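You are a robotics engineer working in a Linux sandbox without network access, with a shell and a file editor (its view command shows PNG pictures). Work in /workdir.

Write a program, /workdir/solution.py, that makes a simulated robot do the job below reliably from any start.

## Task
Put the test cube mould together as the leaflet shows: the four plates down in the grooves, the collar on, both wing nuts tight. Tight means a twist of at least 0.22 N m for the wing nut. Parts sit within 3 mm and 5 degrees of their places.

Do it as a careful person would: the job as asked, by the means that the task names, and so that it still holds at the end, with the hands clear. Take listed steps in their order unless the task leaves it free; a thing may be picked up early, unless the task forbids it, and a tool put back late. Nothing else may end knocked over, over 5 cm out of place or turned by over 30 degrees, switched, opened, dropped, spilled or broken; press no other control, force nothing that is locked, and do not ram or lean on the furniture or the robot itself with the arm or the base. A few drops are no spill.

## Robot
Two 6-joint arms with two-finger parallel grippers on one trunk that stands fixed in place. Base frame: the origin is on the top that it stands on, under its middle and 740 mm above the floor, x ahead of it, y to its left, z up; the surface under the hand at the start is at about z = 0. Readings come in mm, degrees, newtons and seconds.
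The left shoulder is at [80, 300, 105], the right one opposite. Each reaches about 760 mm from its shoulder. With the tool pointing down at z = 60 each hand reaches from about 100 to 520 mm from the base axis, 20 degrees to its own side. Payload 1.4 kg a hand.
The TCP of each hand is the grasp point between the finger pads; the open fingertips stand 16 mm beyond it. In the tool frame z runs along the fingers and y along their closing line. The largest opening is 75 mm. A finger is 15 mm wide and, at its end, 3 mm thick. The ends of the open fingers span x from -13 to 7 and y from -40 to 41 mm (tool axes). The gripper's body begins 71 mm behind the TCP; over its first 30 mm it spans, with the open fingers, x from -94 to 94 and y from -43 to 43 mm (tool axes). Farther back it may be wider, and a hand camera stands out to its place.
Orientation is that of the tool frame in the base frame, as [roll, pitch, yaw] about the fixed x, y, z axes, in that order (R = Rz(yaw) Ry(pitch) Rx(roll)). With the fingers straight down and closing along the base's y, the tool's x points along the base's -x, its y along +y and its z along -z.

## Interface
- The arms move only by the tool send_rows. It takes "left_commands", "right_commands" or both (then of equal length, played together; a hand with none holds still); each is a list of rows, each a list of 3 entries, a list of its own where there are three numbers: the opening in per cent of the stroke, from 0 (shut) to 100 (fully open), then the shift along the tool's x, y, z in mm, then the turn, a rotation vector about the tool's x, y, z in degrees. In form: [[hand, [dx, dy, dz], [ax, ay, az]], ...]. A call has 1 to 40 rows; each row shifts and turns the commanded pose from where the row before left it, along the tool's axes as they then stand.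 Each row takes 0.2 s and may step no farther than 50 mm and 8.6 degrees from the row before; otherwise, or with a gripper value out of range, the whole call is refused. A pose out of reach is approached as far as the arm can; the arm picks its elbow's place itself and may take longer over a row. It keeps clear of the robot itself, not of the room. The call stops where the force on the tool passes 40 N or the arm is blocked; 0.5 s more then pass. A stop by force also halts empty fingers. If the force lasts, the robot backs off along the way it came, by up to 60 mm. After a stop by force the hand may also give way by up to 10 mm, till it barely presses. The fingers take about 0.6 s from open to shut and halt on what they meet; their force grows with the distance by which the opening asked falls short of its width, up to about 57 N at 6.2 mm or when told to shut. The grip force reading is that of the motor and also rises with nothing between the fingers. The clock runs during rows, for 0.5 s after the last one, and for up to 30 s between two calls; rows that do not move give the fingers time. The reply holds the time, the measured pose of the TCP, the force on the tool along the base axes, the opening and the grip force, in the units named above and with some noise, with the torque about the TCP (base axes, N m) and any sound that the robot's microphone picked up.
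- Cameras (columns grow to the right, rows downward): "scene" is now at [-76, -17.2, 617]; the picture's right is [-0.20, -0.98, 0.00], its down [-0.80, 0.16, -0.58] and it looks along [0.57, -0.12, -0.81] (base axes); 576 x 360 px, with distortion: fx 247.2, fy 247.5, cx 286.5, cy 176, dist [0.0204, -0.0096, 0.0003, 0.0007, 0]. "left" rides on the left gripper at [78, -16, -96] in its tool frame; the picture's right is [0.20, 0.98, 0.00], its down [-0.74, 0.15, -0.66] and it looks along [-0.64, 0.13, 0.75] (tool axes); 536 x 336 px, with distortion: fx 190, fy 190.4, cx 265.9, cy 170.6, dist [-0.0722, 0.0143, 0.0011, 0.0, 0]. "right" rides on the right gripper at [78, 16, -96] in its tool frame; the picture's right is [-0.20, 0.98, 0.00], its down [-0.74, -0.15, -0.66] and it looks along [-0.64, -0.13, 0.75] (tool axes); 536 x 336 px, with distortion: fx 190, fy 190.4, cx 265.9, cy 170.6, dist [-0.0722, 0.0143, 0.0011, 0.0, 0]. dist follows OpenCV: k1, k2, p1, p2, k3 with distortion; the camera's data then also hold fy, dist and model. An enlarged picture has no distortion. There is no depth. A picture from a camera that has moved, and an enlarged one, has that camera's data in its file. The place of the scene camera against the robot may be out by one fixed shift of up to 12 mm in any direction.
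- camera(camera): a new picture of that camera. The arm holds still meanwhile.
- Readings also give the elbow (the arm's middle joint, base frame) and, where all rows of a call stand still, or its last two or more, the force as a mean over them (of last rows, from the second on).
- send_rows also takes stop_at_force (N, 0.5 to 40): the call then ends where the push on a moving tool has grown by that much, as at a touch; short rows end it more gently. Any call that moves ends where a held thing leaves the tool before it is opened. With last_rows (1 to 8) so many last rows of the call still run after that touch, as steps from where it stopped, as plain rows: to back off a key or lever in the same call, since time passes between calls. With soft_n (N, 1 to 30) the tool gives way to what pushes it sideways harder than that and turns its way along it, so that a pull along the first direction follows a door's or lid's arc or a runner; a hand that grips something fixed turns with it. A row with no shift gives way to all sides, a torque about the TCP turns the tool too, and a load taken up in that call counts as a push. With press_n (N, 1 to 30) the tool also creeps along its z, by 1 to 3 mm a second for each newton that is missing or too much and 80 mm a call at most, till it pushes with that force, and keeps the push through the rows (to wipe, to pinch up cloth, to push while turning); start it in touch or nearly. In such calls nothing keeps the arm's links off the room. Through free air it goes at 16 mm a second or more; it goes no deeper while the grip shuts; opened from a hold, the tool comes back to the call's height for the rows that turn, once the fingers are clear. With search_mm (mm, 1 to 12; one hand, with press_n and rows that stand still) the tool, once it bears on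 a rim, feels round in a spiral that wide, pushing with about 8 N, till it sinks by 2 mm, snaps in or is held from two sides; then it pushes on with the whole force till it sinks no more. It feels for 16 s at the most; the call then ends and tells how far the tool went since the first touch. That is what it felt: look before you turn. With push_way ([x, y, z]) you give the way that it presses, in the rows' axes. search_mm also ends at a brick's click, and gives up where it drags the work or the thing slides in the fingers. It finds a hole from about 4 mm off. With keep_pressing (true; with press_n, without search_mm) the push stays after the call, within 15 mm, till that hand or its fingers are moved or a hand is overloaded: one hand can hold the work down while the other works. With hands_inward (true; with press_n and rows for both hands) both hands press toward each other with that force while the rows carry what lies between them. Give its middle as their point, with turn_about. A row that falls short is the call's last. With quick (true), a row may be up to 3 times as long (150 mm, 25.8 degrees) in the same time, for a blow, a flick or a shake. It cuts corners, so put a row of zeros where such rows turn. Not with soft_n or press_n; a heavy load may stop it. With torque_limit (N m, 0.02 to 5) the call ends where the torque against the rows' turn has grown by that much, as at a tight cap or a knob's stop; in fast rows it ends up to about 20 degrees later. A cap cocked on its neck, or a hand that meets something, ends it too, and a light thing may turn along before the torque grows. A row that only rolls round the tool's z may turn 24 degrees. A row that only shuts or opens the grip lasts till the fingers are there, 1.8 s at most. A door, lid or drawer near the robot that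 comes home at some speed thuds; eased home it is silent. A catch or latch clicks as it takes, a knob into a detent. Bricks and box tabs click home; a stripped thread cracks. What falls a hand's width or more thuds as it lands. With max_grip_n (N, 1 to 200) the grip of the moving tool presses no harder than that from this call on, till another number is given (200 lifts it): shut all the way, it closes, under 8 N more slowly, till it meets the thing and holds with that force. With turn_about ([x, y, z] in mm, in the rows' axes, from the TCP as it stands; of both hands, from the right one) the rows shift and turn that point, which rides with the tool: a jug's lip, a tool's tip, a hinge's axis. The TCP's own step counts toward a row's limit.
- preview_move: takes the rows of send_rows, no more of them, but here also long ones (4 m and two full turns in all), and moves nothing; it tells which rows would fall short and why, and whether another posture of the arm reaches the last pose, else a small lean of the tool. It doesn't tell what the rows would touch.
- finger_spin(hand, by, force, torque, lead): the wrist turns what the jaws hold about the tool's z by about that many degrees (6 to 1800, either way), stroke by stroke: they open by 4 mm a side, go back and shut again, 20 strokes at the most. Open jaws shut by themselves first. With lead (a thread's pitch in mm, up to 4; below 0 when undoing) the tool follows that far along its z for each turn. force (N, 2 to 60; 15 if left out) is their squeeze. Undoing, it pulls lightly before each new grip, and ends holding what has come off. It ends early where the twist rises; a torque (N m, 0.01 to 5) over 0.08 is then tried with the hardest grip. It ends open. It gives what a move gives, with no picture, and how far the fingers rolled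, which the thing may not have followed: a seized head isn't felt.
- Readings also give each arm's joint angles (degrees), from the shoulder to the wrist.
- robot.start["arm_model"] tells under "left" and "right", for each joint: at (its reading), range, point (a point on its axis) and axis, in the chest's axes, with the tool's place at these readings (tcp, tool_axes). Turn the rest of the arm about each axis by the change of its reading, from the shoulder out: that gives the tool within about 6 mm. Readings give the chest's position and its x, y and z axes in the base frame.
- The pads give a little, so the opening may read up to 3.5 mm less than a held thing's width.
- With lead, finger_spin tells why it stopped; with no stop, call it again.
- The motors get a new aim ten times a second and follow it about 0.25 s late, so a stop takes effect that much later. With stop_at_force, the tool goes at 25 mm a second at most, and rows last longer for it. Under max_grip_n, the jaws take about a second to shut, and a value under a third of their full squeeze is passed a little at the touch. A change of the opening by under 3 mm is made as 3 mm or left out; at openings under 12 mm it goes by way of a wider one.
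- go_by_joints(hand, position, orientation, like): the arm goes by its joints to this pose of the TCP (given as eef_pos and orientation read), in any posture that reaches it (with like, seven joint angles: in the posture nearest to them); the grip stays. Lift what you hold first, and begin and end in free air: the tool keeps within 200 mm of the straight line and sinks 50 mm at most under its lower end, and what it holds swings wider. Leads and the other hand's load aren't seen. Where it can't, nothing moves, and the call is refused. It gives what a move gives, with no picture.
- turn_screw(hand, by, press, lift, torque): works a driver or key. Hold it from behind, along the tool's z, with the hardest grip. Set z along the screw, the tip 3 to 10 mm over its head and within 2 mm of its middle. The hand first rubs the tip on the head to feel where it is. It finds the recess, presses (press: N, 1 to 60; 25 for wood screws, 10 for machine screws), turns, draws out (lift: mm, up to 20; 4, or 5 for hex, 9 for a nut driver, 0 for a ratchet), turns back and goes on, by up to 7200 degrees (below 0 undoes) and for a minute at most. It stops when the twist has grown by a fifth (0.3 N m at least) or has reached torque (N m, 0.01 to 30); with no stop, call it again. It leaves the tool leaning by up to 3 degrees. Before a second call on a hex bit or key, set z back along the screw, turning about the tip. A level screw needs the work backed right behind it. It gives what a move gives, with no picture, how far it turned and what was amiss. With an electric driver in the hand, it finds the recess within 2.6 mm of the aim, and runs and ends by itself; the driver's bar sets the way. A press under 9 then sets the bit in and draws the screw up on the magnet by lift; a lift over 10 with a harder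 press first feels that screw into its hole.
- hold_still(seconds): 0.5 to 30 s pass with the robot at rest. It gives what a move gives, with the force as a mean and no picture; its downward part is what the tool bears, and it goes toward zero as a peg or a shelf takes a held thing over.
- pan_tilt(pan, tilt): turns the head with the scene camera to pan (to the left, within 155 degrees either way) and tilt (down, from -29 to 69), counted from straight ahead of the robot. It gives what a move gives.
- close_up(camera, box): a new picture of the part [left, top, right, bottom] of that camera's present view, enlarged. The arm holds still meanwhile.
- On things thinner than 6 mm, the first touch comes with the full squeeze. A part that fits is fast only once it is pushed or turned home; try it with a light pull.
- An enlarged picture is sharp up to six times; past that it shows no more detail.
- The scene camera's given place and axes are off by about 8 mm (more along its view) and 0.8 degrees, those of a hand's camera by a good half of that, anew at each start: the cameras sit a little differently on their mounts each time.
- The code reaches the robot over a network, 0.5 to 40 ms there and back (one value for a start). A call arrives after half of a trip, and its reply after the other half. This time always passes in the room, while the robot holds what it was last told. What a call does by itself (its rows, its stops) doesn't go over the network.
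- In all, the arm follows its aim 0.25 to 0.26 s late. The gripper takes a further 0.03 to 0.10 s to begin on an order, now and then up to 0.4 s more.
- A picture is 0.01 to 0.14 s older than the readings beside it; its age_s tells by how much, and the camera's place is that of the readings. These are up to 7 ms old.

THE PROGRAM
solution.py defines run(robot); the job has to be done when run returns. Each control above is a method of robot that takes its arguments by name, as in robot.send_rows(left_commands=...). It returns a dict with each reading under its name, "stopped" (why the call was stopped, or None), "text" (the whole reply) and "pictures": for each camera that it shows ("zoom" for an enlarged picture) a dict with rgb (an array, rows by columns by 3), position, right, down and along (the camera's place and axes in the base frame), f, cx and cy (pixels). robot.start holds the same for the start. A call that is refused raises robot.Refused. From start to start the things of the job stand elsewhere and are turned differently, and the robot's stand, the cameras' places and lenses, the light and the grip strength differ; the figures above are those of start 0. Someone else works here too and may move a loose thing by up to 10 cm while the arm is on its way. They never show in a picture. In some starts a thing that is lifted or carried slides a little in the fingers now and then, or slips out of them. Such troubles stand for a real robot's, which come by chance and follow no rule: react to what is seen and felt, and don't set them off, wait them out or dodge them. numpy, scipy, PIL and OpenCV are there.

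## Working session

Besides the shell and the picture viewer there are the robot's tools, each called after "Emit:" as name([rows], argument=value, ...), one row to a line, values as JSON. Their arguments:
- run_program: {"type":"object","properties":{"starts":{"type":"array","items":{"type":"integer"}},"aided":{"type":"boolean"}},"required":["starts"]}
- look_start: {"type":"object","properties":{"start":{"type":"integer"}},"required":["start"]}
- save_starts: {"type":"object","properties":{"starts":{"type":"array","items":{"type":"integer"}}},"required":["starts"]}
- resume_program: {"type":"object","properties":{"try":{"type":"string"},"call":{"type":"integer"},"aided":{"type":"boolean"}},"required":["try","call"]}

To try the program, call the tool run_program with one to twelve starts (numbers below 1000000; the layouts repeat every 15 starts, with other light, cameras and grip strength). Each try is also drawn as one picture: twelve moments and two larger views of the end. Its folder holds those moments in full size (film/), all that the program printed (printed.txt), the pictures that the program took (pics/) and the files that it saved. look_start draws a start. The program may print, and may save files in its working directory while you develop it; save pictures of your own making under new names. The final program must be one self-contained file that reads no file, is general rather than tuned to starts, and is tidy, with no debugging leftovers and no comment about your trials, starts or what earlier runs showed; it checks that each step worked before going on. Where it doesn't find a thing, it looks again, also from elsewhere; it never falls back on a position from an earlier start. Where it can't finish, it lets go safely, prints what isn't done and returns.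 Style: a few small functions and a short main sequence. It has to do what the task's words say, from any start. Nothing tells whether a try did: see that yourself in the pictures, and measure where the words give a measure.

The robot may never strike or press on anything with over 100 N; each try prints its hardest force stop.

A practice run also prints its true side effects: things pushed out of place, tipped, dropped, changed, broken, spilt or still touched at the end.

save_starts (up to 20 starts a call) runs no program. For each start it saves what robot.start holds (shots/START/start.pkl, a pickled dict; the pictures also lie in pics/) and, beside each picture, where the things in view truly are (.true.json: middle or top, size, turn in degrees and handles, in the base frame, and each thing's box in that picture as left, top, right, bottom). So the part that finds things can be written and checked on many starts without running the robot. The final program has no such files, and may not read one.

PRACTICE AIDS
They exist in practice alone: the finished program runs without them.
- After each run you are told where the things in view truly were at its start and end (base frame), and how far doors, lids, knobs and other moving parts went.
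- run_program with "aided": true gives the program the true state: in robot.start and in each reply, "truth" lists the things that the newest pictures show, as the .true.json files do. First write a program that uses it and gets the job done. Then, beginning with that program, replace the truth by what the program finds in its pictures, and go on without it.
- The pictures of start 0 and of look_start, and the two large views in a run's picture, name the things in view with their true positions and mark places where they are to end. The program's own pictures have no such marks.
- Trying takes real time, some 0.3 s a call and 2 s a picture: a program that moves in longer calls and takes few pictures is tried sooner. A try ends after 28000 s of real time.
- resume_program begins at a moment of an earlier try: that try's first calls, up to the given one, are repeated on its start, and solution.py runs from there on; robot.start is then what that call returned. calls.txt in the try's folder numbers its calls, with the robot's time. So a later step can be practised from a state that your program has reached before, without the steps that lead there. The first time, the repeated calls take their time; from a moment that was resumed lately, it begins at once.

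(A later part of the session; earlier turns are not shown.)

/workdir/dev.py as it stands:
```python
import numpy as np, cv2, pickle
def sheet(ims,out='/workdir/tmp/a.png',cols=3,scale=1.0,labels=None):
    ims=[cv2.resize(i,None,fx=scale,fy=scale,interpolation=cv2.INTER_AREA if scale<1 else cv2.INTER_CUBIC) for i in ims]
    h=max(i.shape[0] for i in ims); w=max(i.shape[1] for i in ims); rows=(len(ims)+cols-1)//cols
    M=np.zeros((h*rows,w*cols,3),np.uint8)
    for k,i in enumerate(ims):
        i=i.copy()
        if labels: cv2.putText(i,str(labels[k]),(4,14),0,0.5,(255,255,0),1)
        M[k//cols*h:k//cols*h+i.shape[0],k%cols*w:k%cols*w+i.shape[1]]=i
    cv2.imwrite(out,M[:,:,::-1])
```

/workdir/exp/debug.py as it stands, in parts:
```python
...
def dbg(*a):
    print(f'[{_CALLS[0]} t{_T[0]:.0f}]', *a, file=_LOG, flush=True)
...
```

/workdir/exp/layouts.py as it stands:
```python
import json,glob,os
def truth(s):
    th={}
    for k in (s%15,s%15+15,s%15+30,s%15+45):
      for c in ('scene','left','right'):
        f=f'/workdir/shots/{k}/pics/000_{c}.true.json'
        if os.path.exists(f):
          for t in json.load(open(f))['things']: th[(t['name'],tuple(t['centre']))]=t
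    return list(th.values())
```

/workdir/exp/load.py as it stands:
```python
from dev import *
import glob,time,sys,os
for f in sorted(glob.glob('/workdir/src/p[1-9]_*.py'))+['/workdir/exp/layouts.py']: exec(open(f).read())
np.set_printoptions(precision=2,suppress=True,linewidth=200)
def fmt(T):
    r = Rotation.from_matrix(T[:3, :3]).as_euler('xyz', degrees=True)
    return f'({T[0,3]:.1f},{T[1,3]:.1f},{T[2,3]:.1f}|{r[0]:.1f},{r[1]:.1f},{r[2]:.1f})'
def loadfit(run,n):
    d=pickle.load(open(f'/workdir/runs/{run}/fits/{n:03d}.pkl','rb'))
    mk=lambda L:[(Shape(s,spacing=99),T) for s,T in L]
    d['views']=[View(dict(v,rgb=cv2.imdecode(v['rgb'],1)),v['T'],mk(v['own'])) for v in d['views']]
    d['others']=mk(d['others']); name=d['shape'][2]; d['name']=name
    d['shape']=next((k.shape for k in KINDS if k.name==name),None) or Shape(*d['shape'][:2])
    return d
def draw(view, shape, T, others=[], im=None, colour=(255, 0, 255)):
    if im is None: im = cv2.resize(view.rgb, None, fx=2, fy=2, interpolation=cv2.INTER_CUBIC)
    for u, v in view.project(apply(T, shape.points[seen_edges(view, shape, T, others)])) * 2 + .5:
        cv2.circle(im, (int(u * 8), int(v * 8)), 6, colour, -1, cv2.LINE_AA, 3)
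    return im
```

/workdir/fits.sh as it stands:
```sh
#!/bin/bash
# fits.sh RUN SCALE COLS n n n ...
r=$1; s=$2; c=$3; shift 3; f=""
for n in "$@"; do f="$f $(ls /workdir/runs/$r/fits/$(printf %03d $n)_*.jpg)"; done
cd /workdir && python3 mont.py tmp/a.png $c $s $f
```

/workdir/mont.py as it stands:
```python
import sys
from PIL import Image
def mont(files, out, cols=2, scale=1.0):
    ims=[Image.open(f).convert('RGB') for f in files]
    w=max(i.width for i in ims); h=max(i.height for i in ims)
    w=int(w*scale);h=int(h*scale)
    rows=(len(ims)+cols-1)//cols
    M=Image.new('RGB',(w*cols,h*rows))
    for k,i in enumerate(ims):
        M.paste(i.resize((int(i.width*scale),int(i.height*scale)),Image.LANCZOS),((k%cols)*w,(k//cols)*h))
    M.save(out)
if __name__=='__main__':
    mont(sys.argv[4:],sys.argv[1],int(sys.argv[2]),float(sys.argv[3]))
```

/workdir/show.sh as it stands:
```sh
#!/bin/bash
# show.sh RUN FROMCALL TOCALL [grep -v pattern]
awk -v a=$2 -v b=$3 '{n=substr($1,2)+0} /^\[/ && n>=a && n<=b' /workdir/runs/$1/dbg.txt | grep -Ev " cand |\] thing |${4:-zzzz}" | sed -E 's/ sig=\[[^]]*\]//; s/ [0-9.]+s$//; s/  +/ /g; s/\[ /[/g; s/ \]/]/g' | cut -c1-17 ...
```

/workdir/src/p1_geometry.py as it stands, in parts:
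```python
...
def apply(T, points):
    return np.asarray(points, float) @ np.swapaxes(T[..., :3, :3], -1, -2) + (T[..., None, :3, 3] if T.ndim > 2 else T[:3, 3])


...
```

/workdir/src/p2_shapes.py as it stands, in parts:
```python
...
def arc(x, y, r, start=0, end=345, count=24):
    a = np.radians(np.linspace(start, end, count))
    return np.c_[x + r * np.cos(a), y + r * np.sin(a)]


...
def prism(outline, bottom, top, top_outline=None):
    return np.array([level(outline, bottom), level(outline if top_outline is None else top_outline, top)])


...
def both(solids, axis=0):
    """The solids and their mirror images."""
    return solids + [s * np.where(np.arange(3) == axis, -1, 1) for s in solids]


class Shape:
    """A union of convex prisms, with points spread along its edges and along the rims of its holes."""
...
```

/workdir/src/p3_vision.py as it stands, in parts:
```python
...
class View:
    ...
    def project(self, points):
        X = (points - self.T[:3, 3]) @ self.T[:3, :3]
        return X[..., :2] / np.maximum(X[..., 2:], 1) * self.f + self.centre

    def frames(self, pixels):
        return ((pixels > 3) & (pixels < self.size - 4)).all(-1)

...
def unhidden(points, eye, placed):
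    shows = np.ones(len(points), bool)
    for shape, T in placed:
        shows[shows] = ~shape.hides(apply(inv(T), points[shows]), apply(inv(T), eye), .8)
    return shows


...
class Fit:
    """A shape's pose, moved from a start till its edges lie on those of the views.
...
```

```bash
cd /workdir; grep -nE "WORK|TROUBLE|STOPPED|plan .*cost [0-9]" runs/013_start4/dbg.txt | cut -c1-260 | head -70
```

```text
42:[35 t49] plan side at [360.6 282.8  25.1] relays=False: cost 0.0 left grasp 6 -> 0 0.1s
43:[35 t49] plan side at [212.5 361.1  25.1] relays=False: cost 0.0 left grasp 0 -> 1 0.1s
76:[59 t95] WORK side True n=1 z=[-3.5 -6. ] first=[ 0.3 -0.7 -3.5 -0.2  0.1 -0.2] last=[ 0.2 -0.3 -6.  -0.2  0.  -0.2]
90:[71 t112] WORK side True n=2 z=[-1.5 -3.8 -6.1] first=[ 0.3 -1.  -1.5 -0.5 -0.   0. ] last=[ 0.3 -1.6 -6.1 -0.2  0.1  0. ]
101:[80 t125] WORK side True n=2 z=[-1.9 -3.4 -5.1] first=[ 0.1  0.  -1.9 -0.1  0.1  0.1] last=[ 0.5 -1.2 -5.1 -0.2  0.1  0.1]
107:[84 t132] plan side at [213.3 361.7  25.1] relays=False: cost 0.0 left grasp 0 -> 0 0.1s
139:[117 t216] WORK side False n=9 z=[-0.8 -2.7 -3.6 -3.1 -3.2 -3.2 -3.2 -3.4 -3.3 -3.3] first=[ 0.6 -0.1 -0.8 -0.  -0.1  0. ] last=[ 0.8  3.1 -3.3  0.4 -0.4 -0.2]
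152:[134 t253] WORK side True n=8 z=[-0.6 -1.7 -3.1 -3.7 -3.1 -3.1 -3.  -3.6 -5.1] first=[ 0.2 -0.  -0.6  0.1  0.   0.1] last=[ 4.4  3.3 -5.1 -0.2 -0.8 -0.2]
158:[138 t259] plan plate at [ 243.1 -354.8   29.1] relays=False: cost 3.1 right grasp 6 -> 0 0.2s
159:[138 t259] plan plate at [ 242.1 -310.8   29. ] relays=False: cost 6.4 right grasp 6 -> 0 0.1s
160:[138 t259] plan plate at [ 241.2 -266.8   29. ] relays=False: cost 3.1 right grasp 6 -> 0 0.1s
161:[138 t259] plan plate at [ 240.2 -222.8   28.9] relays=False: cost 0.5 right grasp 7 -> 2 0.1s
192:[171 t344] WORK plate False n=8 z=[1.  0.9 0.9 1.  0.8 0.8 1.2 1.1 1. ] first=[ 1.2  0.5  1.  -0.   0.5  0.1] last=[-1.8 -0.6  1.  -0.3 -0.2  0.3]
206:[189 t387] WORK plate False n=8 z=[1.  1.  1.  1.  1.  0.9 0.9 0.9 1.2] first=[ 0.1 -0.1  1.  -0.3  0.3  0. ] last=[-1.6 -0.   1.2 -0.5 -0.1  0.3]
219:[201 t404] WORK plate True n=3 z=[-0.6 -2.7 -4.7 -6.4] first=[ 0.8 -0.7 -0.6 -0.   0.1  0.2] last=[-0.4  0.4 -6.4 -0.2  0.   0.2]
224:[205 t412] plan plate at [ 243.1 -354.8   29.1] relays=False: cost 3.0 right grasp 6 -> 0 0.1s
225:[205 t412] plan plate at [ 242.1 -310.8   29. ] relays=False: cost 6.3 right grasp 6 -> 0 0.1s
226:[205 t412] plan plate at [ 241.2 -266.8   29. ] relays=False: cost 3.0 right grasp 6 -> 0 0.1s
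256:[236 t488] WORK plate False n=8 z=[0.7 1.3 1.2 0.8 0.8 0.7 1.  1.  0.9] first=[-0.1 -0.9  0.7 -0.1  0.1 -0.1] last=[-1.2  0.3  0.9 -0.5 -0.2 -0.1]
268:[252 t528] WORK plate False n=8 z=[0.7 0.6 0.5 0.6 0.5 0.5 0.4 0.2 0.2] first=[ 0.8 -0.3  0.7 -0.2 -0.1  0.2] last=[-0.2  0.2  0.2 -0.4 -0.6 -0.4]
278:[266 t567] WORK plate False n=8 z=[ 0.6  0.4  0.5  0.5  0.4  0.5  0.1  0.1 -0.2] first=[ 0.9  0.1  0.6 -0.2  0.2  0.1] last=[ 0.8 -0.3 -0.2 -0.3 -0.5 -0.1]
281:[268 t568] TROUBLE the plate does not go in
293:[276 t586] plan plate at [ 242.1 -310.8   29. ] relays=False: cost 5.6 right grasp 6 -> 0 0.1s
294:[276 t586] plan plate at [ 241.2 -266.8   29. ] relays=False: cost 2.6 right grasp 6 -> 0 0.1s
295:[276 t586] plan plate at [299.7 -28.1  25. ] relays=False: cost 0.4 right grasp 7 -> 2 0.1s
327:[308 t654] WORK plate False n=8 z=[-0.2 -0.6 -0.7 -1.  -1.  -1.  -1.  -1.  -1.2] first=[ 0.4  0.7 -0.2  0.1  0.   0. ] last=[-0.1  1.  -1.2  0.  -0.8 -0.1]
336:[321 t692] WORK plate False n=8 z=[ 0.  -0.6 -0.6 -0.6 -0.7 -0.8 -0.7 -0.7 -0.6] first=[-0.2 -0.5  0.  -0.  -0.  -0.1] last=[-2.8  0.1 -0.6 -0.3  0.1 -0.2]
345:[334 t730] WORK plate False n=8 z=[-0.4 -0.5 -0.7 -0.5 -0.6 -0.7 -0.7 -0.8 -1.1] first=[ 0.9  0.9 -0.4  0.  -0.1  0. ] last=[-0.5  1.6 -1.1 -0.3 -0.7 -0.1]
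348:[336 t731] TROUBLE the plate does not go in
358:[343 t748] plan plate at [ 242.1 -310.8   29. ] relays=False: cost 5.8 right grasp 6 -> 0 0.1s
359:[343 t748] plan plate at [ 241.2 -266.8   29. ] relays=False: cost 2.7 right grasp 6 -> 0 0.1s
360:[343 t748] plan plate at [108.5  35.4  25. ] relays=False: cost 0.5 right grasp 7 -> 2 0.1s
386:[363 t782] WORK plate True n=2 z=[-1.1 -2.7 -5.2] first=[-0.  -1.1 -1.1 -0.2  0.  -0.1] last=[ 0.1 -1.  -5.2  0.2 -0.2  0.3]
391:[367 t790] plan plate at [ 242.1 -310.8   29. ] relays=False: cost 5.8 right grasp 6 -> 0 0.1s
392:[367 t790] plan plate at [ 241.2 -266.8   29. ] relays=False: cost 2.7 right grasp 6 -> 0 0.1s
423:[392 t834] WORK plate True n=2 z=[-2.3 -3.4 -5.4] first=[ 0.3 -0.8 -2.3 -0.1  0.3 -0. ] last=[-0.3 -1.  -5.4 -0.2  0.3  0.2]
428:[396 t841] plan plate at [ 242.1 -310.8   29. ] relays=False: cost 7.6 right grasp 6 -> 1 0.1s
429:[396 t841] plan plate at [ 242.1 -310.8   29. ] relays=True: cost 7.1 right grasp 8 -> (322.7,-153.3,0.0|0.0,0.0,133.9) 1.8s
454:[413 t879] plan plate at [ 322.7 -153.3   25. ] relays=False: cost 1.7 right grasp 9 -> 0 0.1s
484:[443 t945] WORK plate False n=8 z=[1.  0.7 0.7 0.6 0.6 0.6 0.7 0.3 0.5] first=[-0.6  0.1  1.   0.   0.3 -0.1] last=[-4.6 -0.3  0.5 -0.4  0.3 -0.3]
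498:[461 t988] WORK plate False n=8 z=[1.2 0.7 0.4 0.5 0.5 0.5 0.5 0.2 0.2] first=[ 0.2  0.5  1.2 -0.2  0.3  0.1] last=[-5.2  0.4  0.2 -0.3  0.2 -0.3]
508:[475 t1028] WORK plate False n=8 z=[0.9 0.4 0.4 0.4 0.4 0.4 0.5 0.5 0.4] first=[-0.3  0.3  0.9 -0.2  0.4  0.1] last=[-4.9  1.6  0.4 -0.3  0.1 -0.4]
511:[477 t1029] TROUBLE the plate does not go in
522:[484 t1046] plan plate at [125.5  67.7  25. ] relays=False: cost 1.9 left grasp 3 -> 1 0.1s
548:[513 t1134] WORK plate True n=9 z=[-0.2  0.2 -0.   0.1  0.2 -0.  -1.7 -3.1 -3.9 -5.1] first=[-1.3  0.2 -0.2  0.   0.2 -0.2] last=[ 1.1  0.4 -5.1 -0.1  0.4 -0. ]
553:[517 t1142] plan collar at [ 441.7 -199.5   10. ] relays=False: cost 1.0 right grasp 0 -> 0 0.3s
582:[542 t1200] WORK collar True n=2 z=[-1.5 -4.2 -7.2] first=[-0.5 -1.  -1.5 -0.1  0.1  0.1] last=[-0.2 -0.9 -7.2 -0.  -0.  -0. ]
```

```bash
cd /workdir; ./show.sh 013_start4 150 206 | head -70
```

```text
[150 t291] line right miss [-0.1 0.4 0.1 -0. -0.3 -0.1] F=[-0.7 -0.6 -3.9] w=5.5 
[151 t291] fit#46 plate sc=0.77 su=1 (238.5,-223.8,35.3|0.2,0.5,179.6) d=[-0. 0.2 -0.2 -0.1 -0.1 -0.2]
[151 t291] fit#47 plate sc=0.81 su=0 (238.4,-223.9,34.3|0.2,0.2,179.5) d=[-0.1 0.1 -1.2 -0.1 0.2 -0.4]
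[151 t291] held moved [0.1 0.2 0.2 0.1 -0.1 0.2] w 5.5
[152 t299] swing right n=2 to [61. 13.3 78. 81.5 100.5 54.7] miss [-0.2 -0.3 0.3 -0.4 0. -0.]
[153 t299] fit#48 mould sc=0.62 su=14 (211.0,22.3,1.9|0.8,-0.7,94.5) d=[-3.3 0.4 1.6 0.8 0.8 -0.9]
[154 t301] swing right n=1 to [61. 11.8 91.3 69.7 100.4 54.9] miss [-0. -0.1 0.1 0.2 0.2 -0.1]
[155 t301] fit#49 mould sc=0.60 su=4 (214.5,21.6,0.8|0.3,-0.3,95.1) d=[0.3 0.3 0.5 0.3 0.2 -0.2]
[156 t301] fit#50 plate sc=0.78 su=0 (216.2,-9.0,70.5|0.8,-0.0,-174.7) d=[-0.1 0. -0.2 -0.2 -0.1 -0.1]
[156 t301] fit#51 plate sc=0.81 su=0 (215.7,-9.0,70.1|0.8,-0.3,-174.9) d=[-0.5 -0. -0.6 -0.2 0.2 -0.3]
[156 t301] held moved [0.2 0.1 0.1 0.2 -0.1 0.] w 5.5
[157 t303] line right {'stop_at_force': 25} miss [0.3 -0.2 0.9 -0. 0.1 -0.4] F=[1. 2. 0.7] w=5.5 
[158 t304] line right miss [0.1 -0.4 0.8 -0.2 0.1 0.1] F=[0.5 1.4 -0.5] w=5.5 
[159 t306] line right miss [-0.8 -0.5 -1. 0.2 -0. 0.] F=[1.6 2.7 3.1] w=5.5 
[160 t307] line right miss [1.7 1.9 0.7 0.3 -0. -0.1] F=[-1.7 -3.9 -3.] w=5.5 
[161 t308] line right miss [1.4 0.2 -0.1 -0. -0. -0.2] F=[1.9 3.2 -0.5] w=5.5 
[162 t309] line right miss [-0.3 -0.7 -0.7 -0.1 0. -0.2] F=[3.7 5.1 1.7] w=5.5 
[162 t309] settle right (216.2,-7.1,109.1|179.8,12.5,-174.5) miss [-0.3 -0.7 -0.7 -0.1 0. -0.2]
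[163 t311] line right miss [-1. -0.5 3. 0.1 -0.4 0.1] F=[2. 1.8 7.3] w=5.5 
[171 t344] WORK plate False n=8 z=[1. 0.9 0.9 1. 0.8 0.8 1.2 1.1 1.] first=[1.2 0.5 1. -0. 0.5 0.1] last=[-1.8 -0.6 1. -0.3 -0.2 0.3]
[172 t345] line right miss [-1. 0.6 -0.9 -0.1 0.1 0.4] F=[-0.4 -0.3 -4.2] w=5.5 
[173 t345] fit#52 mould sc=0.58 su=5 (213.6,21.6,-0.0|0.1,-0.0,95.3) d=[-0.7 0.4 -0.3 0.1 -0. 0.]
[174 t345] fit#53 plate sc=0.80 su=0 (215.9,-6.9,61.9|0.4,-0.2,-174.4) d=[-0.2 -0. -0.1 -0.2 -0. 0.]
[174 t345] fit#54 plate sc=0.82 su=0 (215.4,-6.9,61.5|0.4,-0.8,-174.4) d=[-0.4 -0. -0.5 -0.3 0.5 -0.]
[174 t345] held moved [0.2 0.1 0.1 0.2 -0. -0.1] w 5.5
[175 t346] line right miss [-1. 0.2 -0.5 0.1 -0.2 0.3] F=[2. 2.3 -0.8] w=5.5 
[176 t348] line right miss [-0.2 1. 0. -0. -0.1 0.3] F=[-1.1 -4.6 -2.6] w=5.5 
[177 t349] line right miss [0.2 -0.6 -0.1 -0.1 0. -0.3] F=[1.3 3. 0.1] w=5.5 
[178 t350] line right miss [-1. -0.1 -0.4 -0.1 0. 0.] F=[1. 1.2 -2.] w=5.5 
[179 t351] line right miss [0. -0.7 -0.3 -0.1 0. -0.1] F=[0. -0.1 -3.3] w=5.5 
[180 t352] line right miss [0.1 -0.3 0. -0.1 0. -0.1] F=[-1.6 -1.2 -3.] w=5.5 
[180 t352] settle right (216.3,-7.3,109.2|179.5,12.5,-174.6) miss [0.1 -0.3 0. -0.1 0. -0.1]
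[181 t354] line right miss [0.1 0.1 3. 0.3 -0.3 0.] F=[0.8 3.5 7.1] w=5.5 
[189 t387] WORK plate False n=8 z=[1. 1. 1. 1. 1. 0.9 0.9 0.9 1.2] first=[0.1 -0.1 1. -0.3 0.3 0.] last=[-1.6 -0. 1.2 -0.5 -0.1 0.3]
[190 t388] line right miss [-0.8 0.3 -0.5 -0. 0. 0.4] F=[-0.1 -1. -3.6] w=5.5 
[191 t388] fit#55 mould sc=0.59 su=2 (214.1,21.5,0.3|0.1,-0.0,95.2) d=[-0.2 0.4 0. 0.1 -0. 0.]
[192 t388] fit#56 plate sc=0.80 su=0 (216.0,-6.9,62.0|0.1,-0.3,-174.3) d=[-0.1 0. -0.1 -0.1 0. 0.]
[192 t388] fit#57 plate sc=0.81 su=0 (215.7,-6.9,61.7|0.1,-0.8,-174.3) d=[-0.2 -0. -0.3 -0.1 0.5 0.]
[192 t388] held moved [0.1 0. 0. 0.1 0. -0.1] w 5.5
[193 t390] line right miss [0.3 0.7 1.8 0.1 0.1 0.2] F=[1.8 2.3 0.5] w=5.5 
[194 t391] line right miss [0.1 -0.2 -1.1 -0. 0.1 0.3] F=[1.6 4.1 1.1] w=5.5 
[195 t392] line right miss [-0.5 0.3 -0.4 0.1 -0. -0.2] F=[3.3 4.1 -0.6] w=5.5 
[196 t393] line right miss [0.4 -0.3 1. 0. 0.1 -0.2] F=[-0.3 -1.7 -3.] w=5.5 
[197 t394] line right miss [-0.5 -0.3 0.1 -0.1 0.1 -0.1] F=[-0.2 -0.5 -1.8] w=5.5 
[197 t394] settle right (216.4,-7.3,109.3|179.5,12.5,-174.6) miss [-0.5 -0.3 0.1 -0.1 0.1 -0.1]
[198 t396] line right miss [-0.8 0.7 1.4 0. -0.1 0.2] F=[0.3 2.4 1.4] w=5.5 
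[201 t404] WORK plate True n=3 z=[-0.6 -2.7 -4.7 -6.4] first=[0.8 -0.7 -0.6 -0. 0.1 0.2] last=[-0.4 0.4 -6.4 -0.2 0. 0.2]
[202 t408] line right {'stop_at_force': 25} miss [-1.1 0.8 3. 0.2 0.1 0.2] F=[-2.3 -2.5 5.] w=5.5 
[203 t409] grip right 24 -> 24.4 force 0.0
[204 t412] line right miss [0.5 -0.3 0.7 -0.1 -0. 0.2] F=[-1.6 -0.9 -1.8] w=24.4 
[205 t412] fit#58 plate sc=0.80 su=0 (216.8,-6.2,6.4|0.0,-0.2,-174.4) d=[-0. 0.6 0. -0. -0. 0.3]
[205 t412] plan plate at [243.1 -354.8 29.1] relays=False: cost 3.0 right grasp 6 -> 0
[205 t412] plan plate at [242.1 -310.8 29.] relays=False: cost 6.3 right grasp 6 -> 0
[205 t412] plan plate at [241.2 -266.8 29.] relays=False: cost 3.0 right grasp 6 -> 0
[206 t413] grip right 24 -> 24.4 force 0.0
```

```bash
cd /workdir; ./fits.sh 013_start4 0.75 2 48 49 50 52
```

```text
(no output)
```

View /workdir/tmp/a.png

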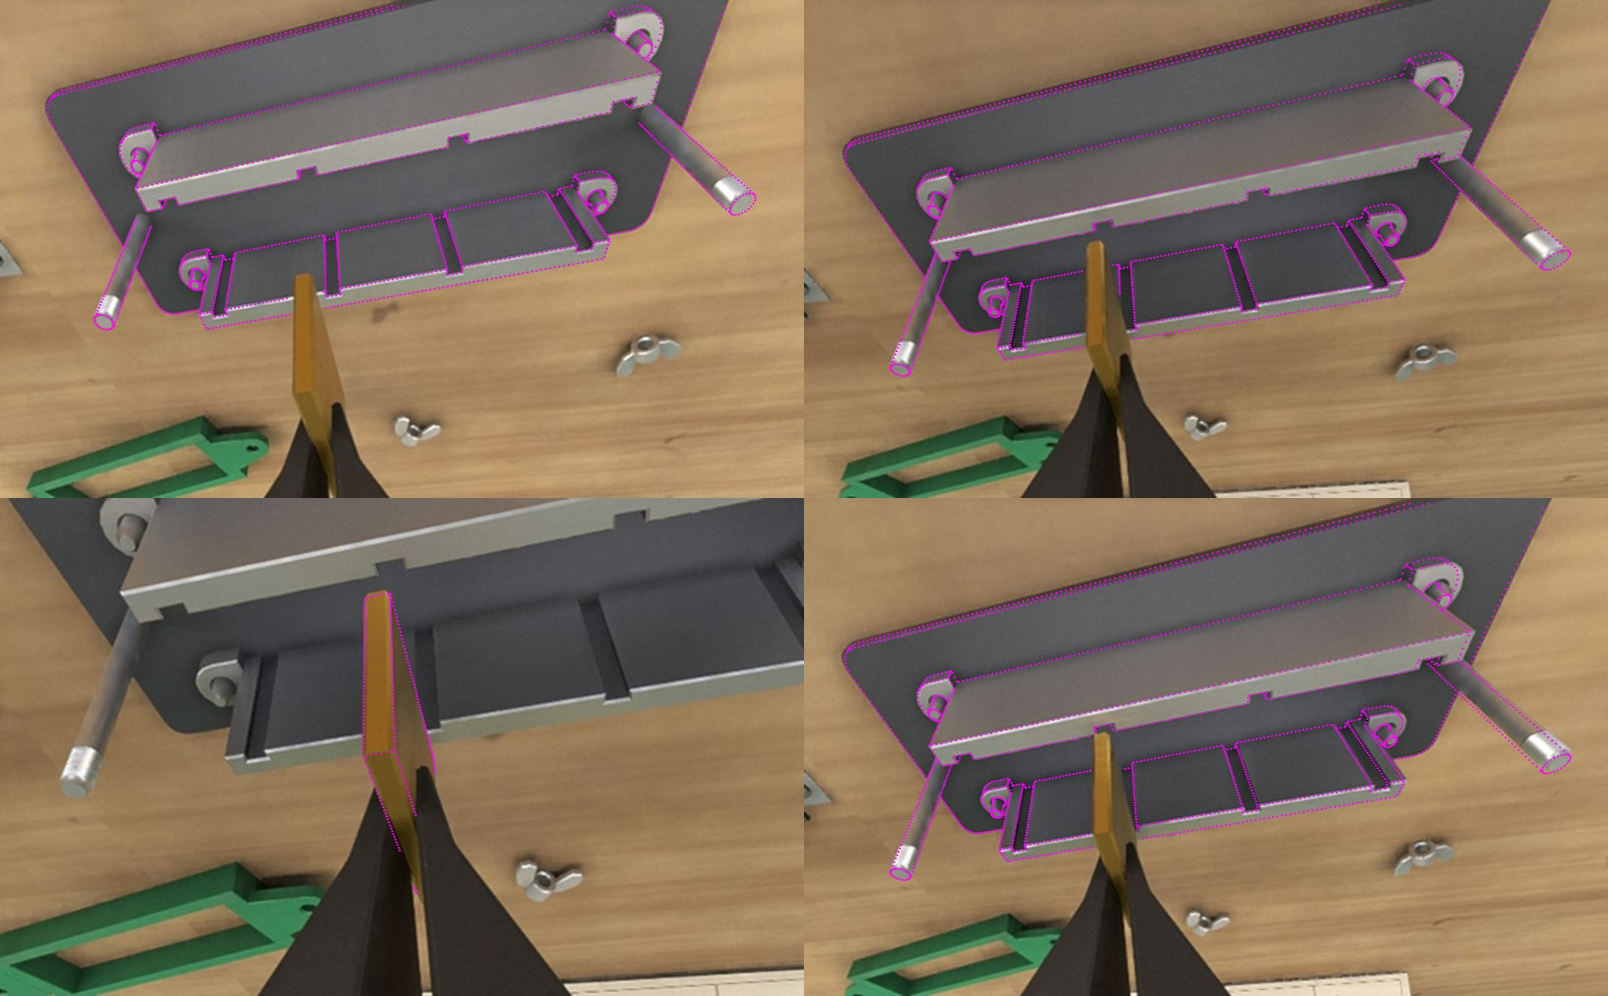

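```bash
cd /workdir; for d in runs/007_* runs/012_* runs/013_*; do echo $d $(stat -c %y $d/solution.py | cut -c12-19) $(stat -c %y $d/calls.txt | cut -c12-19) $(wc -l < $d/calls.txt) $(tail -1 $d/calls.txt | cut -c1-60) $(tail -1 $d/dbg.txt 2>/dev/null); done; cat exp/models0.py | head -80; head -5 runs/013_start4/calls.txt; ls -la --time-style=full-iso runs/013_start4/pics | sed -n '4,6p;$p'
```

```text
runs/007_start1 03:57:32 00:00:00 30 30 68.5 s send_rows
runs/007_start10 03:57:51 00:00:00 30 30 67.9 s send_rows
runs/007_start11 03:57:32 00:00:00 30 30 67.9 s send_rows
runs/007_start12 03:57:18 00:00:00 31 31 70.3 s send_rows
runs/007_start13 03:57:30 00:00:00 30 30 67.9 s send_rows
runs/007_start14 03:57:32 00:00:00 30 30 67.5 s send_rows
runs/007_start2 03:57:51 00:00:00 30 30 67.8 s send_rows
runs/007_start3 03:57:17 00:00:00 30 30 67.4 s send_rows
runs/007_start5 03:57:46 00:00:00 30 30 68.5 s send_rows
runs/007_start6 03:57:18 00:00:00 30 30 67.3 s send_rows
runs/007_start8 03:57:53 00:00:00 31 31 70.3 s send_rows
runs/007_start9 03:57:18 00:00:00 30 30 68.6 s send_rows
runs/012_start0 05:30:32 00:00:00 77 77 144.4 s close_up [77 t144] real 178s
runs/012_start4 05:30:33 00:00:00 76 76 141.2 s close_up [77 t141] real 171s
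runs/013_start2 05:36:21 00:00:00 46 46 57.9 s close_up [46 t54] real 91s
runs/013_start4 05:36:22 00:00:00 546 546 1205.8 s close_up [546 t1206] real 1657s
def base_shape(p, like=None):
    t,r,sx,sr,sh,px,py,pr,ph,W=p
    out=np.concatenate([ring(a*(138-r),b*(W-r),r,k*90,k*90+90,5) for k,(a,b) in enumerate(((1,1),(-1,1),(-1,-1),(1,-1)))])
    pins=mirrored([prism(ring(px,py,pr),t,ph)],1)
    return Shape([prism(out,0,t)]+mirrored(pins+[prism(ring(sx,0,sr),t,sh)]),like=like)
BASE_P=[8,7,120,4,87,103,29,3,26,56]
def side_shape(p, like=None):
    L,t,g,gw,ex,ey,er,eh,hr,H,pitch,ex0=p   # grooves face +y; wall y -t/2..t/2
    ends=[-L]+[x*pitch+d for x in(-1.5,-.5,.5,1.5) for d in (-gw,gw)]+[L]
    lands=[box(a,b,t/2-g,t/2,0,H) for a,b in zip(ends[::2],ends[1::2])]
    eye=prism(np.r_[[(ex0,ey-er)],ring(ex,ey,er,-90,90,9),[(ex0,ey+er)]],0,eh)
    return Shape([box(-L,L,-t/2,t/2-g,0,H)]+lands+mirrored([eye]),[(prism(ring(s*ex,ey,hr),0,eh)[1],(0,0,1)) for s in(-1,1)],like=like)
SIDE_P=[93,9,3,3.5,103,1,9.5,6,3.7,50,56,93]
def plate_shape(p, like=None):
    return Shape([box(-p[0]/2,p[0]/2,-p[1]/2,p[1]/2,0,p[2])],like=like)
PLATE_P=[55,6,50]
def collar_shape(p, like=None):
    L,W,l,w,H,ew,ex,er,ez,hr,a=p
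    ear=prism(np.r_[[(L,-ew)],ring(ex,0,er,-a,a,9),[(L,ew)]],ez,H)
    return Shape(mirrored([box(-L,L,w,W,0,H)],1)+mirrored([box(l,L,-w,w,0,H),ear]),[(prism(ring(s*ex,0,hr),0,H)[1],(0,0,1)) for s in(-1,1)],like=like)
COLLAR_P=[93,34,80,25,20,23,120,13,14,5,70]
def nut_shape(p, like=None):
    r0,r1,h,b,t=p[:5]
    wing=prism(np.reshape(p[5:],(-1,2)),-t,t)[...,[0,2,1]]
    return Shape([prism(ring(0,0,r0),0,h,ring(0,0,r1))]+mirrored([wing]),[(prism(ring(0,0,b),0,h)[i],(0,0,2*i-1)) for i in(0,1)],step=.8,like=like)
NUT_P=[8,7,11,4.3,1.5, 6.5,2, 14,5.5, 19.5,14.5, 19.5,21, 16,24, 11.5,22, 6,11]
def draw(view,shape,T,others=(),im=None,s=1,col=(255,0,255)):
    if im is None: im=cv2.resize(view.rgb,None,fx=s,fy=s,interpolation=cv2.INTER_CUBIC)
    k=seen_edges(view,shape,T,others)
    for u in (view.project(apply(T,shape.points[k]))+.5)*s-.5: cv2.circle(im,tuple(int(x) for x in np.round(u*16)),8,col,-1,cv2.LINE_AA,4)
    return im
def fit_shape(fn,p,free,items,reaches=(3,3,2,2,1.5,1.5,1.5),sig=1.0):
    p=np.array(p,float); p0=p.copy()
    for reach in reaches:
        S=fn(p); D=[(fn(p+.01*np.eye(len(p))[j],S).points-S.points)/.01 for j in free]
        n_=len(free); H=np.eye(n_)/sig**2; b=(p0-p)[free]/sig**2
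        for it in items:
            view,T,oth=it
            T,sc=refine([view],S,T,oth,(reach,reach)); it[1]=T
            k=seen_edges(view,S,T,oth)
            P,uv,t,n=edge_frame(view,S,T,k); off,w=edge_offsets(view,uv,t,n,reach)
            X=(P-view.T[:3,3])@view.T[:3,:3]
            g=np.c_[n,-(n*X[:,:2]).sum(1)/X[:,2]]*(view.f/X[:,2:])@view.T[:3,:3].T
            J=np.c_[g,np.radians(np.cross(P-P.mean(0),g))]; K=np.array([((d[k]@T[:3,:3].T)*g).sum(1) for d in D]).T
            W=w/(1+(off/reach)**2)**2
            A=J.T@(J*W[:,None])+np.eye(6)*1e-2; B=J.T@(K*W[:,None]); Ai=np.linalg.inv(A)
            H+=K.T@(K*W[:,None])-B.T@Ai@B; b+=K.T@(W*off)-B.T@Ai@(J.T@(W*off))
        p[free]+=np.linalg.solve(H,b)
    print('params',p.round(2).tolist(),'\n sd',np.sqrt(np.diag(np.linalg.inv(H))))
    return p
def finger_shape(like=None):
    def lv(z,x0,t,g=0): return np.array([(x0,g,z),(7,g,z),(7,g+t,z),(x0,g+t,z)],float)
    L=[lv(16,-4,3),lv(-14,-33,10,1),lv(-35,-60,20,2),lv(-66,-94,32,3.5)]
    return Shape([np.array([a,b]) for a,b in zip(L,L[1:])])
FINGER=finger_shape()
def fingers(Ttool,width):
    return [(FINGER,Ttool@pose((0,width/2,0))),(FINGER,Ttool@pose((0,-width/2,0),np.diag([1.,-1,1])))]
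_inv=inv
def scene_views():
    import json
    out={}
    for i in range(6,13):
        d=json.load(open(f'/workdir/runs/002_start0/pics/{i:03d}_zoom.json')); d['rgb']=cv2.imread(f'/workdir/runs/002_start0/pics/{i:03d}_zoom.png')[:,:,::-1].copy(); out[i]=View(d)
    return out
def locate(view,S,T,oth=(),reach=25,yaws=range(-8,9,2)):
    c=search(view,S,[T@pose(R=np.eye(3)) if y==0 else nudge(T,np.array([0,0,0,0,0,y]),T[:3,3]) for y in yaws],reach,oth,blur=6)
    return max((refine([view],S,t,oth,(10,8,6,4,3,2,1.5,1.5)) for t in c),key=lambda x:x[1],default=(T,0))
1 0.7 s go_by_joints
2 9.3 s send_rows
3 10.1 s send_rows
4 10.1 s close_up
5 11.7 s send_rows
-rw-r--r-- 1 agent agent    270 1970-01-01 00:00:00.000000000 +0000 000_left.json
-rw-r--r-- 1 agent agent 264540 1970-01-01 00:00:00.000000000 +0000 000_left.png
-rw-r--r-- 1 agent agent    271 1970-01-01 00:00:00.000000000 +0000 000_right.json
-rw-r--r-- 1 agent agent 234800 1970-01-01 00:00:00.000000000 +0000 602_zoom.png
```

```bash
cd /workdir; grep -E "fit#.* (mould|base)" runs/013_start4/dbg.txt | awk '{print $3,$4,$5}' | tr '\n' ';'; cat > exp/b1.py <<'E'
exec(open('exp/load.py').read())
import re
L=[(int(m.group(1)),m.group(2)) for m in re.finditer(r'fit#(\d+) (mould|base) sc=0\.[5-9]',open('runs/013_start4/dbg.txt').read())]
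P=dict(t=8,t0=.5,ph=25,pr=2.8,sr=3.8,sh=86.5,sx=120,px=103,py=29.5,W=55.6,Lx=137.6)
def base(p):
    corners = ((1, 1), (-1, 1), (-1, -1), (1, -1))
    outline = np.concatenate([arc((p['Lx']-8.6) * a, (p['W']-8.6) * b, 8.6, 90 * k, 90 * k + 90, 5) for k, (a, b) in enumerate(corners)])
    pins = both([prism(arc(p['px'], p['py'], p['pr']), p['t'], p['ph'])], 1)
    return Shape([prism(outline, p['t0'], p['t'])] + both(pins + [prism(arc(p['sx'], 0, p['sr']), p['t'], p['sh'])]),spacing=1.5)
items=[loadfit('013_start4',n) for n,k in L if k=='base']
print(len(items))
sp=np.diag(np.square([5,5,5,3,3,3]))
def score(p,upd=False):
    S=base(p); tot=0
    for d in items:
        f=Fit(d['views'],S,d['others'],d['T'],d['T'],sp,d['T'][:3,3],(3,2,1.5,1.5) if upd else (1.5,1.5))
        if upd: d['T']=f.T
        tot+=f.score
    return tot/len(items)
score(P,True)
for rep in range(2):
  for k,st in (('ph',.6),('pr',.2),('sh',.5),('sr',.2),('sx',.3),('px',.3),('py',.3),('t0',.6),('W',.3),('Lx',.3)):
    v=P[k]+st*np.arange(-3,4); s=np.array([score({**P,k:x}) for x in v]); P[k]=v[s.argmax()]
    print(k,v,(s-s.max())*1000,round(s.max(),3))
    score(P,True)
print(P)
sheet([draw(d['views'][0],base(P),d['T'],d['others']) for d in items[-4:]],'tmp/a.png',2,.8)
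E
time python3 - < exp/b1.py
```

```text
fit#1 base sc=0.82;fit#8 base sc=0.81;fit#10 base sc=0.69;fit#15 base sc=0.46;fit#21 base sc=0.56;fit#22 base sc=0.50;fit#25 base sc=0.39;fit#28 base sc=0.46;fit#36 mould sc=0.72;fit#37 mould sc=0.71;fit#40 mould sc=0.68;fit#48 mould sc=0.62;fit#49 mould sc=0.60;fit#52 mould sc=0.58;fit#55 mould sc=0.59;fit#63 mould sc=0.65;fit#64 mould sc=0.65;fit#67 mould sc=0.65;fit#70 mould sc=0.65;fit#73 mould sc=0.66;fit#80 mould sc=0.65;fit#81 mould sc=0.64;fit#84 mould sc=0.63;fit#87 mould sc=0.62;fit#90 mould sc=0.63;fit#97 mould sc=0.65;fit#98 mould sc=0.65;fit#106 mould sc=0.68;fit#107 mould sc=0.68;fit#121 mould sc=0.67;fit#122 mould sc=0.64;fit#125 mould sc=0.61;fit#128 mould sc=0.61;fit#131 mould sc=0.62;fit#138 mould sc=0.76;fit#139 mould sc=0.74;fit#147 mould sc=0.79;fit#148 mould sc=0.78;5
ph [23.2 23.8 24.4 25.  25.6 26.2 26.8] [-4.85 -2.57  0.   -0.2  -0.17 -3.11 -6.02] 0.774
pr [2.2 2.4 2.6 2.8 3.  3.2 3.4] [  0.    -0.17  -2.31  -6.24 -11.7  -16.83 -22.03] 0.78
sh [85.  85.5 86.  86.5 87.  87.5 88. ] [-1.85 -1.39 -1.34 -0.18 -0.15 -0.21  0.  ] 0.79
sr [3.2 3.4 3.6 3.8 4.  4.2 4.4] [ -6.84  -1.75   0.    -3.05  -7.87 -14.25 -24.61] 0.796
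sx [119.1 119.4 119.7 120.  120.3 120.6 120.9] [-11.99  -1.83  -1.07  -0.06   0.    -2.    -4.99] 0.796
px [102.1 102.4 102.7 103.  103.3 103.6 103.9] [-10.05  -5.83  -3.56  -1.19   0.    -0.96  -3.29] 0.795
py [28.6 28.9 29.2 29.5 29.8 30.1 30.4] [-17.6  -11.44  -6.18  -2.46   0.    -1.96  -6.2 ] 0.798
t0 [-1.3 -0.7 -0.1  0.5  1.1  1.7  2.3] [-6.87 -5.76 -5.41 -3.29 -1.88 -1.56  0.  ] 0.8
W [54.7 55.  55.3 55.6 55.9 56.2 56.5] [ -6.35  -0.62   0.    -2.06  -5.9  -12.06 -23.71] 0.801
Lx [136.7 137.  137.3 137.6 137.9 138.2 138.5] [-12.09  -4.97  -2.41  -2.18  -0.84   0.    -1.59] 0.805
ph [22.6 23.2 23.8 24.4 25.  25.6 26.2] [-7.86 -5.94 -2.35  0.   -0.55 -3.07 -8.25] 0.805
pr [1.6 1.8 2.  2.2 2.4 2.6 2.8] [ -3.92   0.    -1.61  -4.24  -6.94 -10.38 -15.31] 0.809
sh [86.5 87.  87.5 88.  88.5 89.  89.5] [-0.76 -0.56  0.   -1.08 -0.25 -0.5  -1.25] 0.808
sr [3.  3.2 3.4 3.6 3.8 4.  4.2] [ -4.37  -4.61  -1.44   0.    -3.84  -8.98 -17.25] 0.805
sx [119.4 119.7 120.  120.3 120.6 120.9 121.2] [-13.24 -14.    -2.47  -0.23   0.    -0.74  -3.36] 0.804
px [102.4 102.7 103.  103.3 103.6 103.9 104.2] [ -8.51  -3.54  -0.81   0.    -2.79  -7.28 -12.27] 0.804
py [28.9 29.2 29.5 29.8 30.1 30.4 30.7] [-10.45  -4.96  -1.55   0.    -0.71  -4.12 -11.62] 0.805
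t0 [0.5 1.1 1.7 2.3 2.9 3.5 4.1] [-2.58 -2.06 -1.01  0.   -0.11 -0.26 -0.31] 0.805
W [54.4 54.7 55.  55.3 55.6 55.9 56.2] [-19.35 -10.55  -3.06  -2.01   0.   -10.53 -16.39] 0.808
Lx [137.3 137.6 137.9 138.2 138.5 138.8 139.1] [-10.14  -4.64  -2.76  -1.85   0.    -0.51  -2.78] 0.808
{'t': 8, 't0': np.float64(2.3), 'ph': np.float64(24.4), 'pr': np.float64(1.7999999999999998), 'sr': np.float64(3.5999999999999996), 'sh': np.float64(87.5), 'sx': np.float64(120.6), 'px': np.float64(103.3), 'py': np.float64(29.8), 'W': np.float64(55.6), 'Lx': np.float64(138.5)}
real	0m12.072s
user	0m22.987s
sys	0m0.240s
```

```bash
cd /workdir; cat > exp/b2.py <<'E'
exec(open('exp/load.py').read())
ims=[]
for n in (21,25,28,36,40,138):
    d=loadfit('013_start4',n); v=d['views'][0]
    for p in [(x,y,20) for x in(-103,103) for y in (-29.5,29.5)]+[(120,0,80),(-120,0,80)]:
        X=apply(d['T'],p); u=v.project(X); s=v.f/((X-v.T[:3,3])@v.T[:3,2])
        if v.frames(u) and unhidden(X[None],v.T[:3,3],v.own+d['others'])[0]:
            ims.append((s,cv2.resize(cv2.getRectSubPix(v.rgb,(int(36*s),int(36*s)),tuple(u.astype(float))),(260,260),interpolation=cv2.INTER_CUBIC)))
ims.sort(key=lambda a:-a[0]); print([round(a[0],1) for a in ims])
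sheet([a[1] for a in ims[:15]],'tmp/a.png',5,1)
E
python3 - < exp/b2.py
```

```text
[np.float64(2.1), np.float64(1.9), np.float64(1.7), np.float64(1.4), np.float64(1.4), np.float64(1.4), np.float64(1.3), np.float64(1.2), np.float64(1.1), np.float64(0.9), np.float64(0.9), np.float64(0.8), np.float64(0.8)]
```

View /workdir/tmp/a.png

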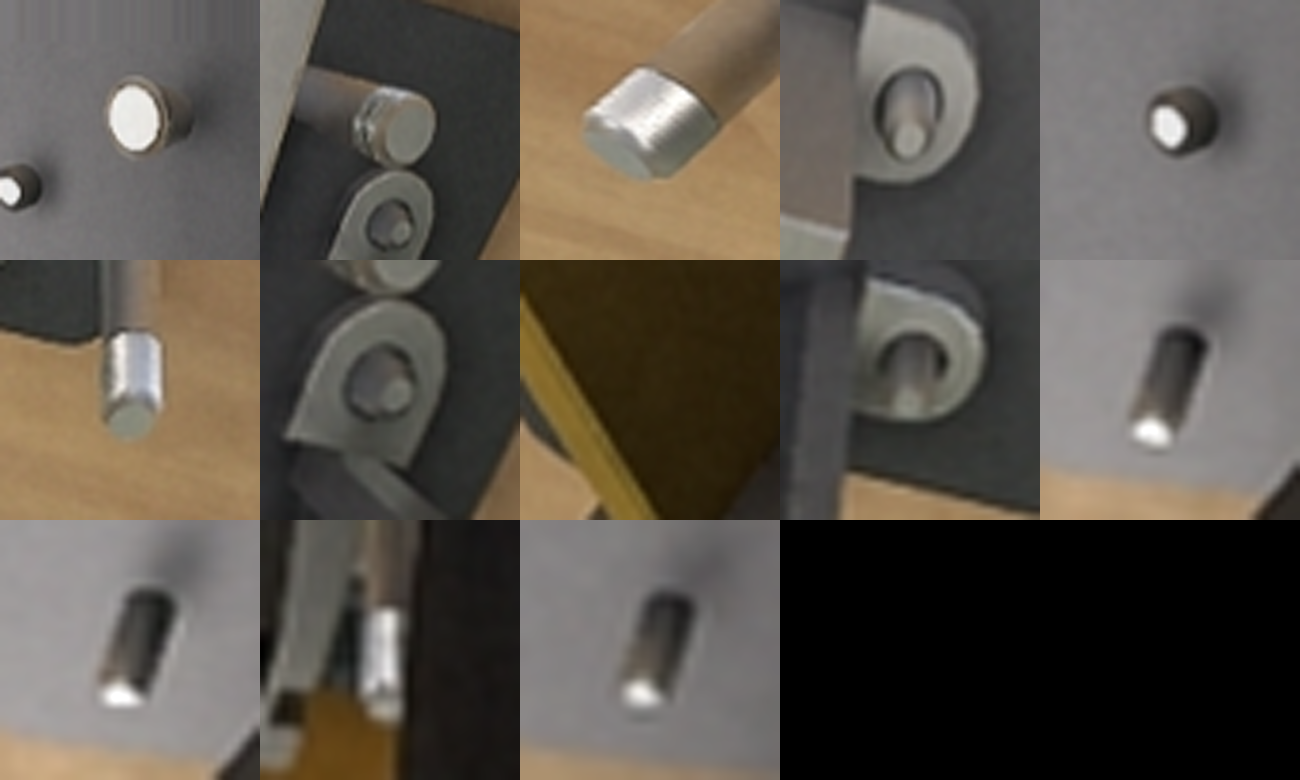

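```bash
cd /workdir; ./show.sh 013_start4 95 138 | head -60;  ./fits.sh 013_start4 0.7 2 37 38 40 41
```

```text
[95 t155] fit#34 side sc=0.71 su=0 (214.1,363.8,37.0|-0.3,-0.4,87.0) d=[-0.1 0. 0. -0.1 -0.2 -0.1]
[95 t155] fit#35 side sc=0.76 su=0 (213.9,365.0,35.1|-0.2,-1.6,87.1) d=[-0.2 0.7 -1.9 1.1 -0.1 0.]
[95 t155] held moved [-0.6 0.2 1.9 0.1 -1.1 -0.] w 8.8
[97 t166] swing left n=2 to [65.9 7.3 95.5 78.1 90.3 -18.7] miss [-0. 0.1 0.2 -1.3 -0.5 0.1]
[98 t166] fit#36 mould sc=0.72 su=6 (213.6,22.6,2.2|0.0,-0.1,95.1) d=[-0.7 1.7 2.1 0.2 0. -0.3]
[99 t171] swing left n=3 to [68.6 18.9 92.4 69.7 90.3 -16.1] miss [0. 0.2 -0.1 -0.2 -0. 0.3]
[100 t171] fit#37 mould sc=0.71 su=1 (214.6,21.4,0.9|0.0,0.2,95.3) d=[-0. 0.5 0.7 -0.1 -0. 0.]
[101 t171] fit#38 side sc=0.63 su=0 (184.7,17.1,36.2|-0.1,-0.1,-84.3) d=[-0. 0.1 0.1 0. 0. 0.1]
[101 t171] fit#39 side sc=0.67 su=0 (184.5,18.1,37.5|0.0,1.1,-84.1) d=[-0.2 0.6 1.5 1.3 0. 0.3]
[101 t171] held moved [0.1 0. -0.1 0. 0. -0.1] w 8.8
[102 t173] line left {'stop_at_force': 25} miss [-0.4 -0. -1.1 -0.1 0. 0.3] F=[1.1 -2.2 -3.8] w=8.8 
[103 t174] line left miss [0.8 -0.1 -0.1 -0. 0.2 -0.3] F=[-2.8 4.1 -7.9] w=8.8 
[104 t175] line left miss [-0.3 -0.2 0.5 0.1 -0.2 -0.2] F=[1.6 -2. -5.6] w=8.8 
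[105 t176] line left miss [-0.3 0.3 -0.8 -0. 0.1 0.] F=[1.8 -4.3 -5.3] w=8.8 
[106 t178] line left miss [0. 0.6 -0.7 0.1 0.1 0.] F=[0.6 -3.9 -7.7] w=8.8 
[107 t179] line left miss [0.1 0.6 -0.6 0.1 0.1 0.] F=[1.1 -2.6 -7.6] w=8.8 
[107 t179] settle left (185.2,16.7,69.7|179.9,-1.0,95.1) miss [0.1 0.6 -0.6 0.1 0.1 0.]
[108 t180] line left miss [-0. -0.5 1.2 -0.1 0. 0.] F=[0. 1.1 -4.8] w=8.8 
[117 t216] WORK side False n=9 z=[-0.8 -2.7 -3.6 -3.1 -3.2 -3.2 -3.2 -3.4 -3.3 -3.3] first=[0.6 -0.1 -0.8 -0. -0.1 0.] last=[0.8 3.1 -3.3 0.4 -0.4 -0.2]
[118 t217] line left miss [-1.1 -0.4 -0.5 -0.4 -0.2 -0.1] F=[-0.6 -1.6 -8.8] w=8.8 
[119 t217] fit#40 mould sc=0.68 su=1 (214.2,20.7,0.5|0.0,0.2,95.3) d=[-0.4 -0.3 0.3 -0. -0. 0.]
[120 t217] fit#41 side sc=0.62 su=0 (183.8,18.4,28.5|0.0,-0.4,-84.7) d=[-0. 0.1 0.1 0. 0.1 0.1]
[120 t217] fit#42 side sc=0.64 su=0 (183.7,19.2,29.8|0.2,0.7,-84.6) d=[-0.2 0.5 1.4 1.1 0.1 0.2]
[120 t217] held moved [0.1 0. -0.1 0.1 0.1 -0.1] w 8.8
[121 t219] line left miss [-0.5 -0.8 0.8 -0.1 -0.1 -0.] F=[-0.7 2.6 -5.7] w=8.8 
[122 t220] line left miss [-0.9 0.5 -0.9 0. -0.1 -0.1] F=[-0.3 2.2 -6.5] w=8.8 
[123 t221] line left miss [-0.4 0.5 -0.6 0. -0.1 -0.] F=[-1.7 2.6 -8.6] w=8.8 
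[124 t222] line left miss [-0.4 0.4 -0.5 0. -0.1 -0.] F=[-0.7 2.4 -7.] w=8.8 
[125 t224] line left miss [0.2 -0. 0. -0.1 -0.1 0.1] F=[-1.1 4. -8.2] w=8.8 
[125 t224] settle left (185.1,16.6,69.6|179.9,-0.9,95.1) miss [0.2 -0. 0. -0.1 -0.1 0.1]
[126 t225] line left miss [0. -0.1 1.4 0. -0.1 0.1] F=[0.8 -0.5 -4.] w=8.8 
[134 t253] WORK side True n=8 z=[-0.6 -1.7 -3.1 -3.7 -3.1 -3.1 -3. -3.6 -5.1] first=[0.2 -0. -0.6 0.1 0. 0.1] last=[4.4 3.3 -5.1 -0.2 -0.8 -0.2]
[135 t255] line left {'stop_at_force': 25} miss [-0.7 -1.1 1.1 -0.4 0.2 0.1] F=[-2.5 -0.6 -4.4] w=8.8 
[136 t256] grip left 31 -> 30.8 force 0.0
[137 t259] line left miss [-0.6 5.4 4.4 1. -0.2 -0.1] F=[1.2 -3.3 -0.6] w=30.8 
[138 t259] fit#43 side sc=0.76 su=0 (184.7,18.7,6.2|-0.1,-0.1,-84.9) d=[-0.6 0.3 -0. 0. 0. -0.2]
[138 t259] notch 1.20
[138 t259] plan plate at [243.1 -354.8 29.1] relays=False: cost 3.1 right grasp 6 -> 0
[138 t259] plan plate at [242.1 -310.8 29.] relays=False: cost 6.4 right grasp 6 -> 0
[138 t259] plan plate at [241.2 -266.8 29.] relays=False: cost 3.1 right grasp 6 -> 0
[138 t259] plan plate at [240.2 -222.8 28.9] relays=False: cost 0.5 right grasp 7 -> 2
```

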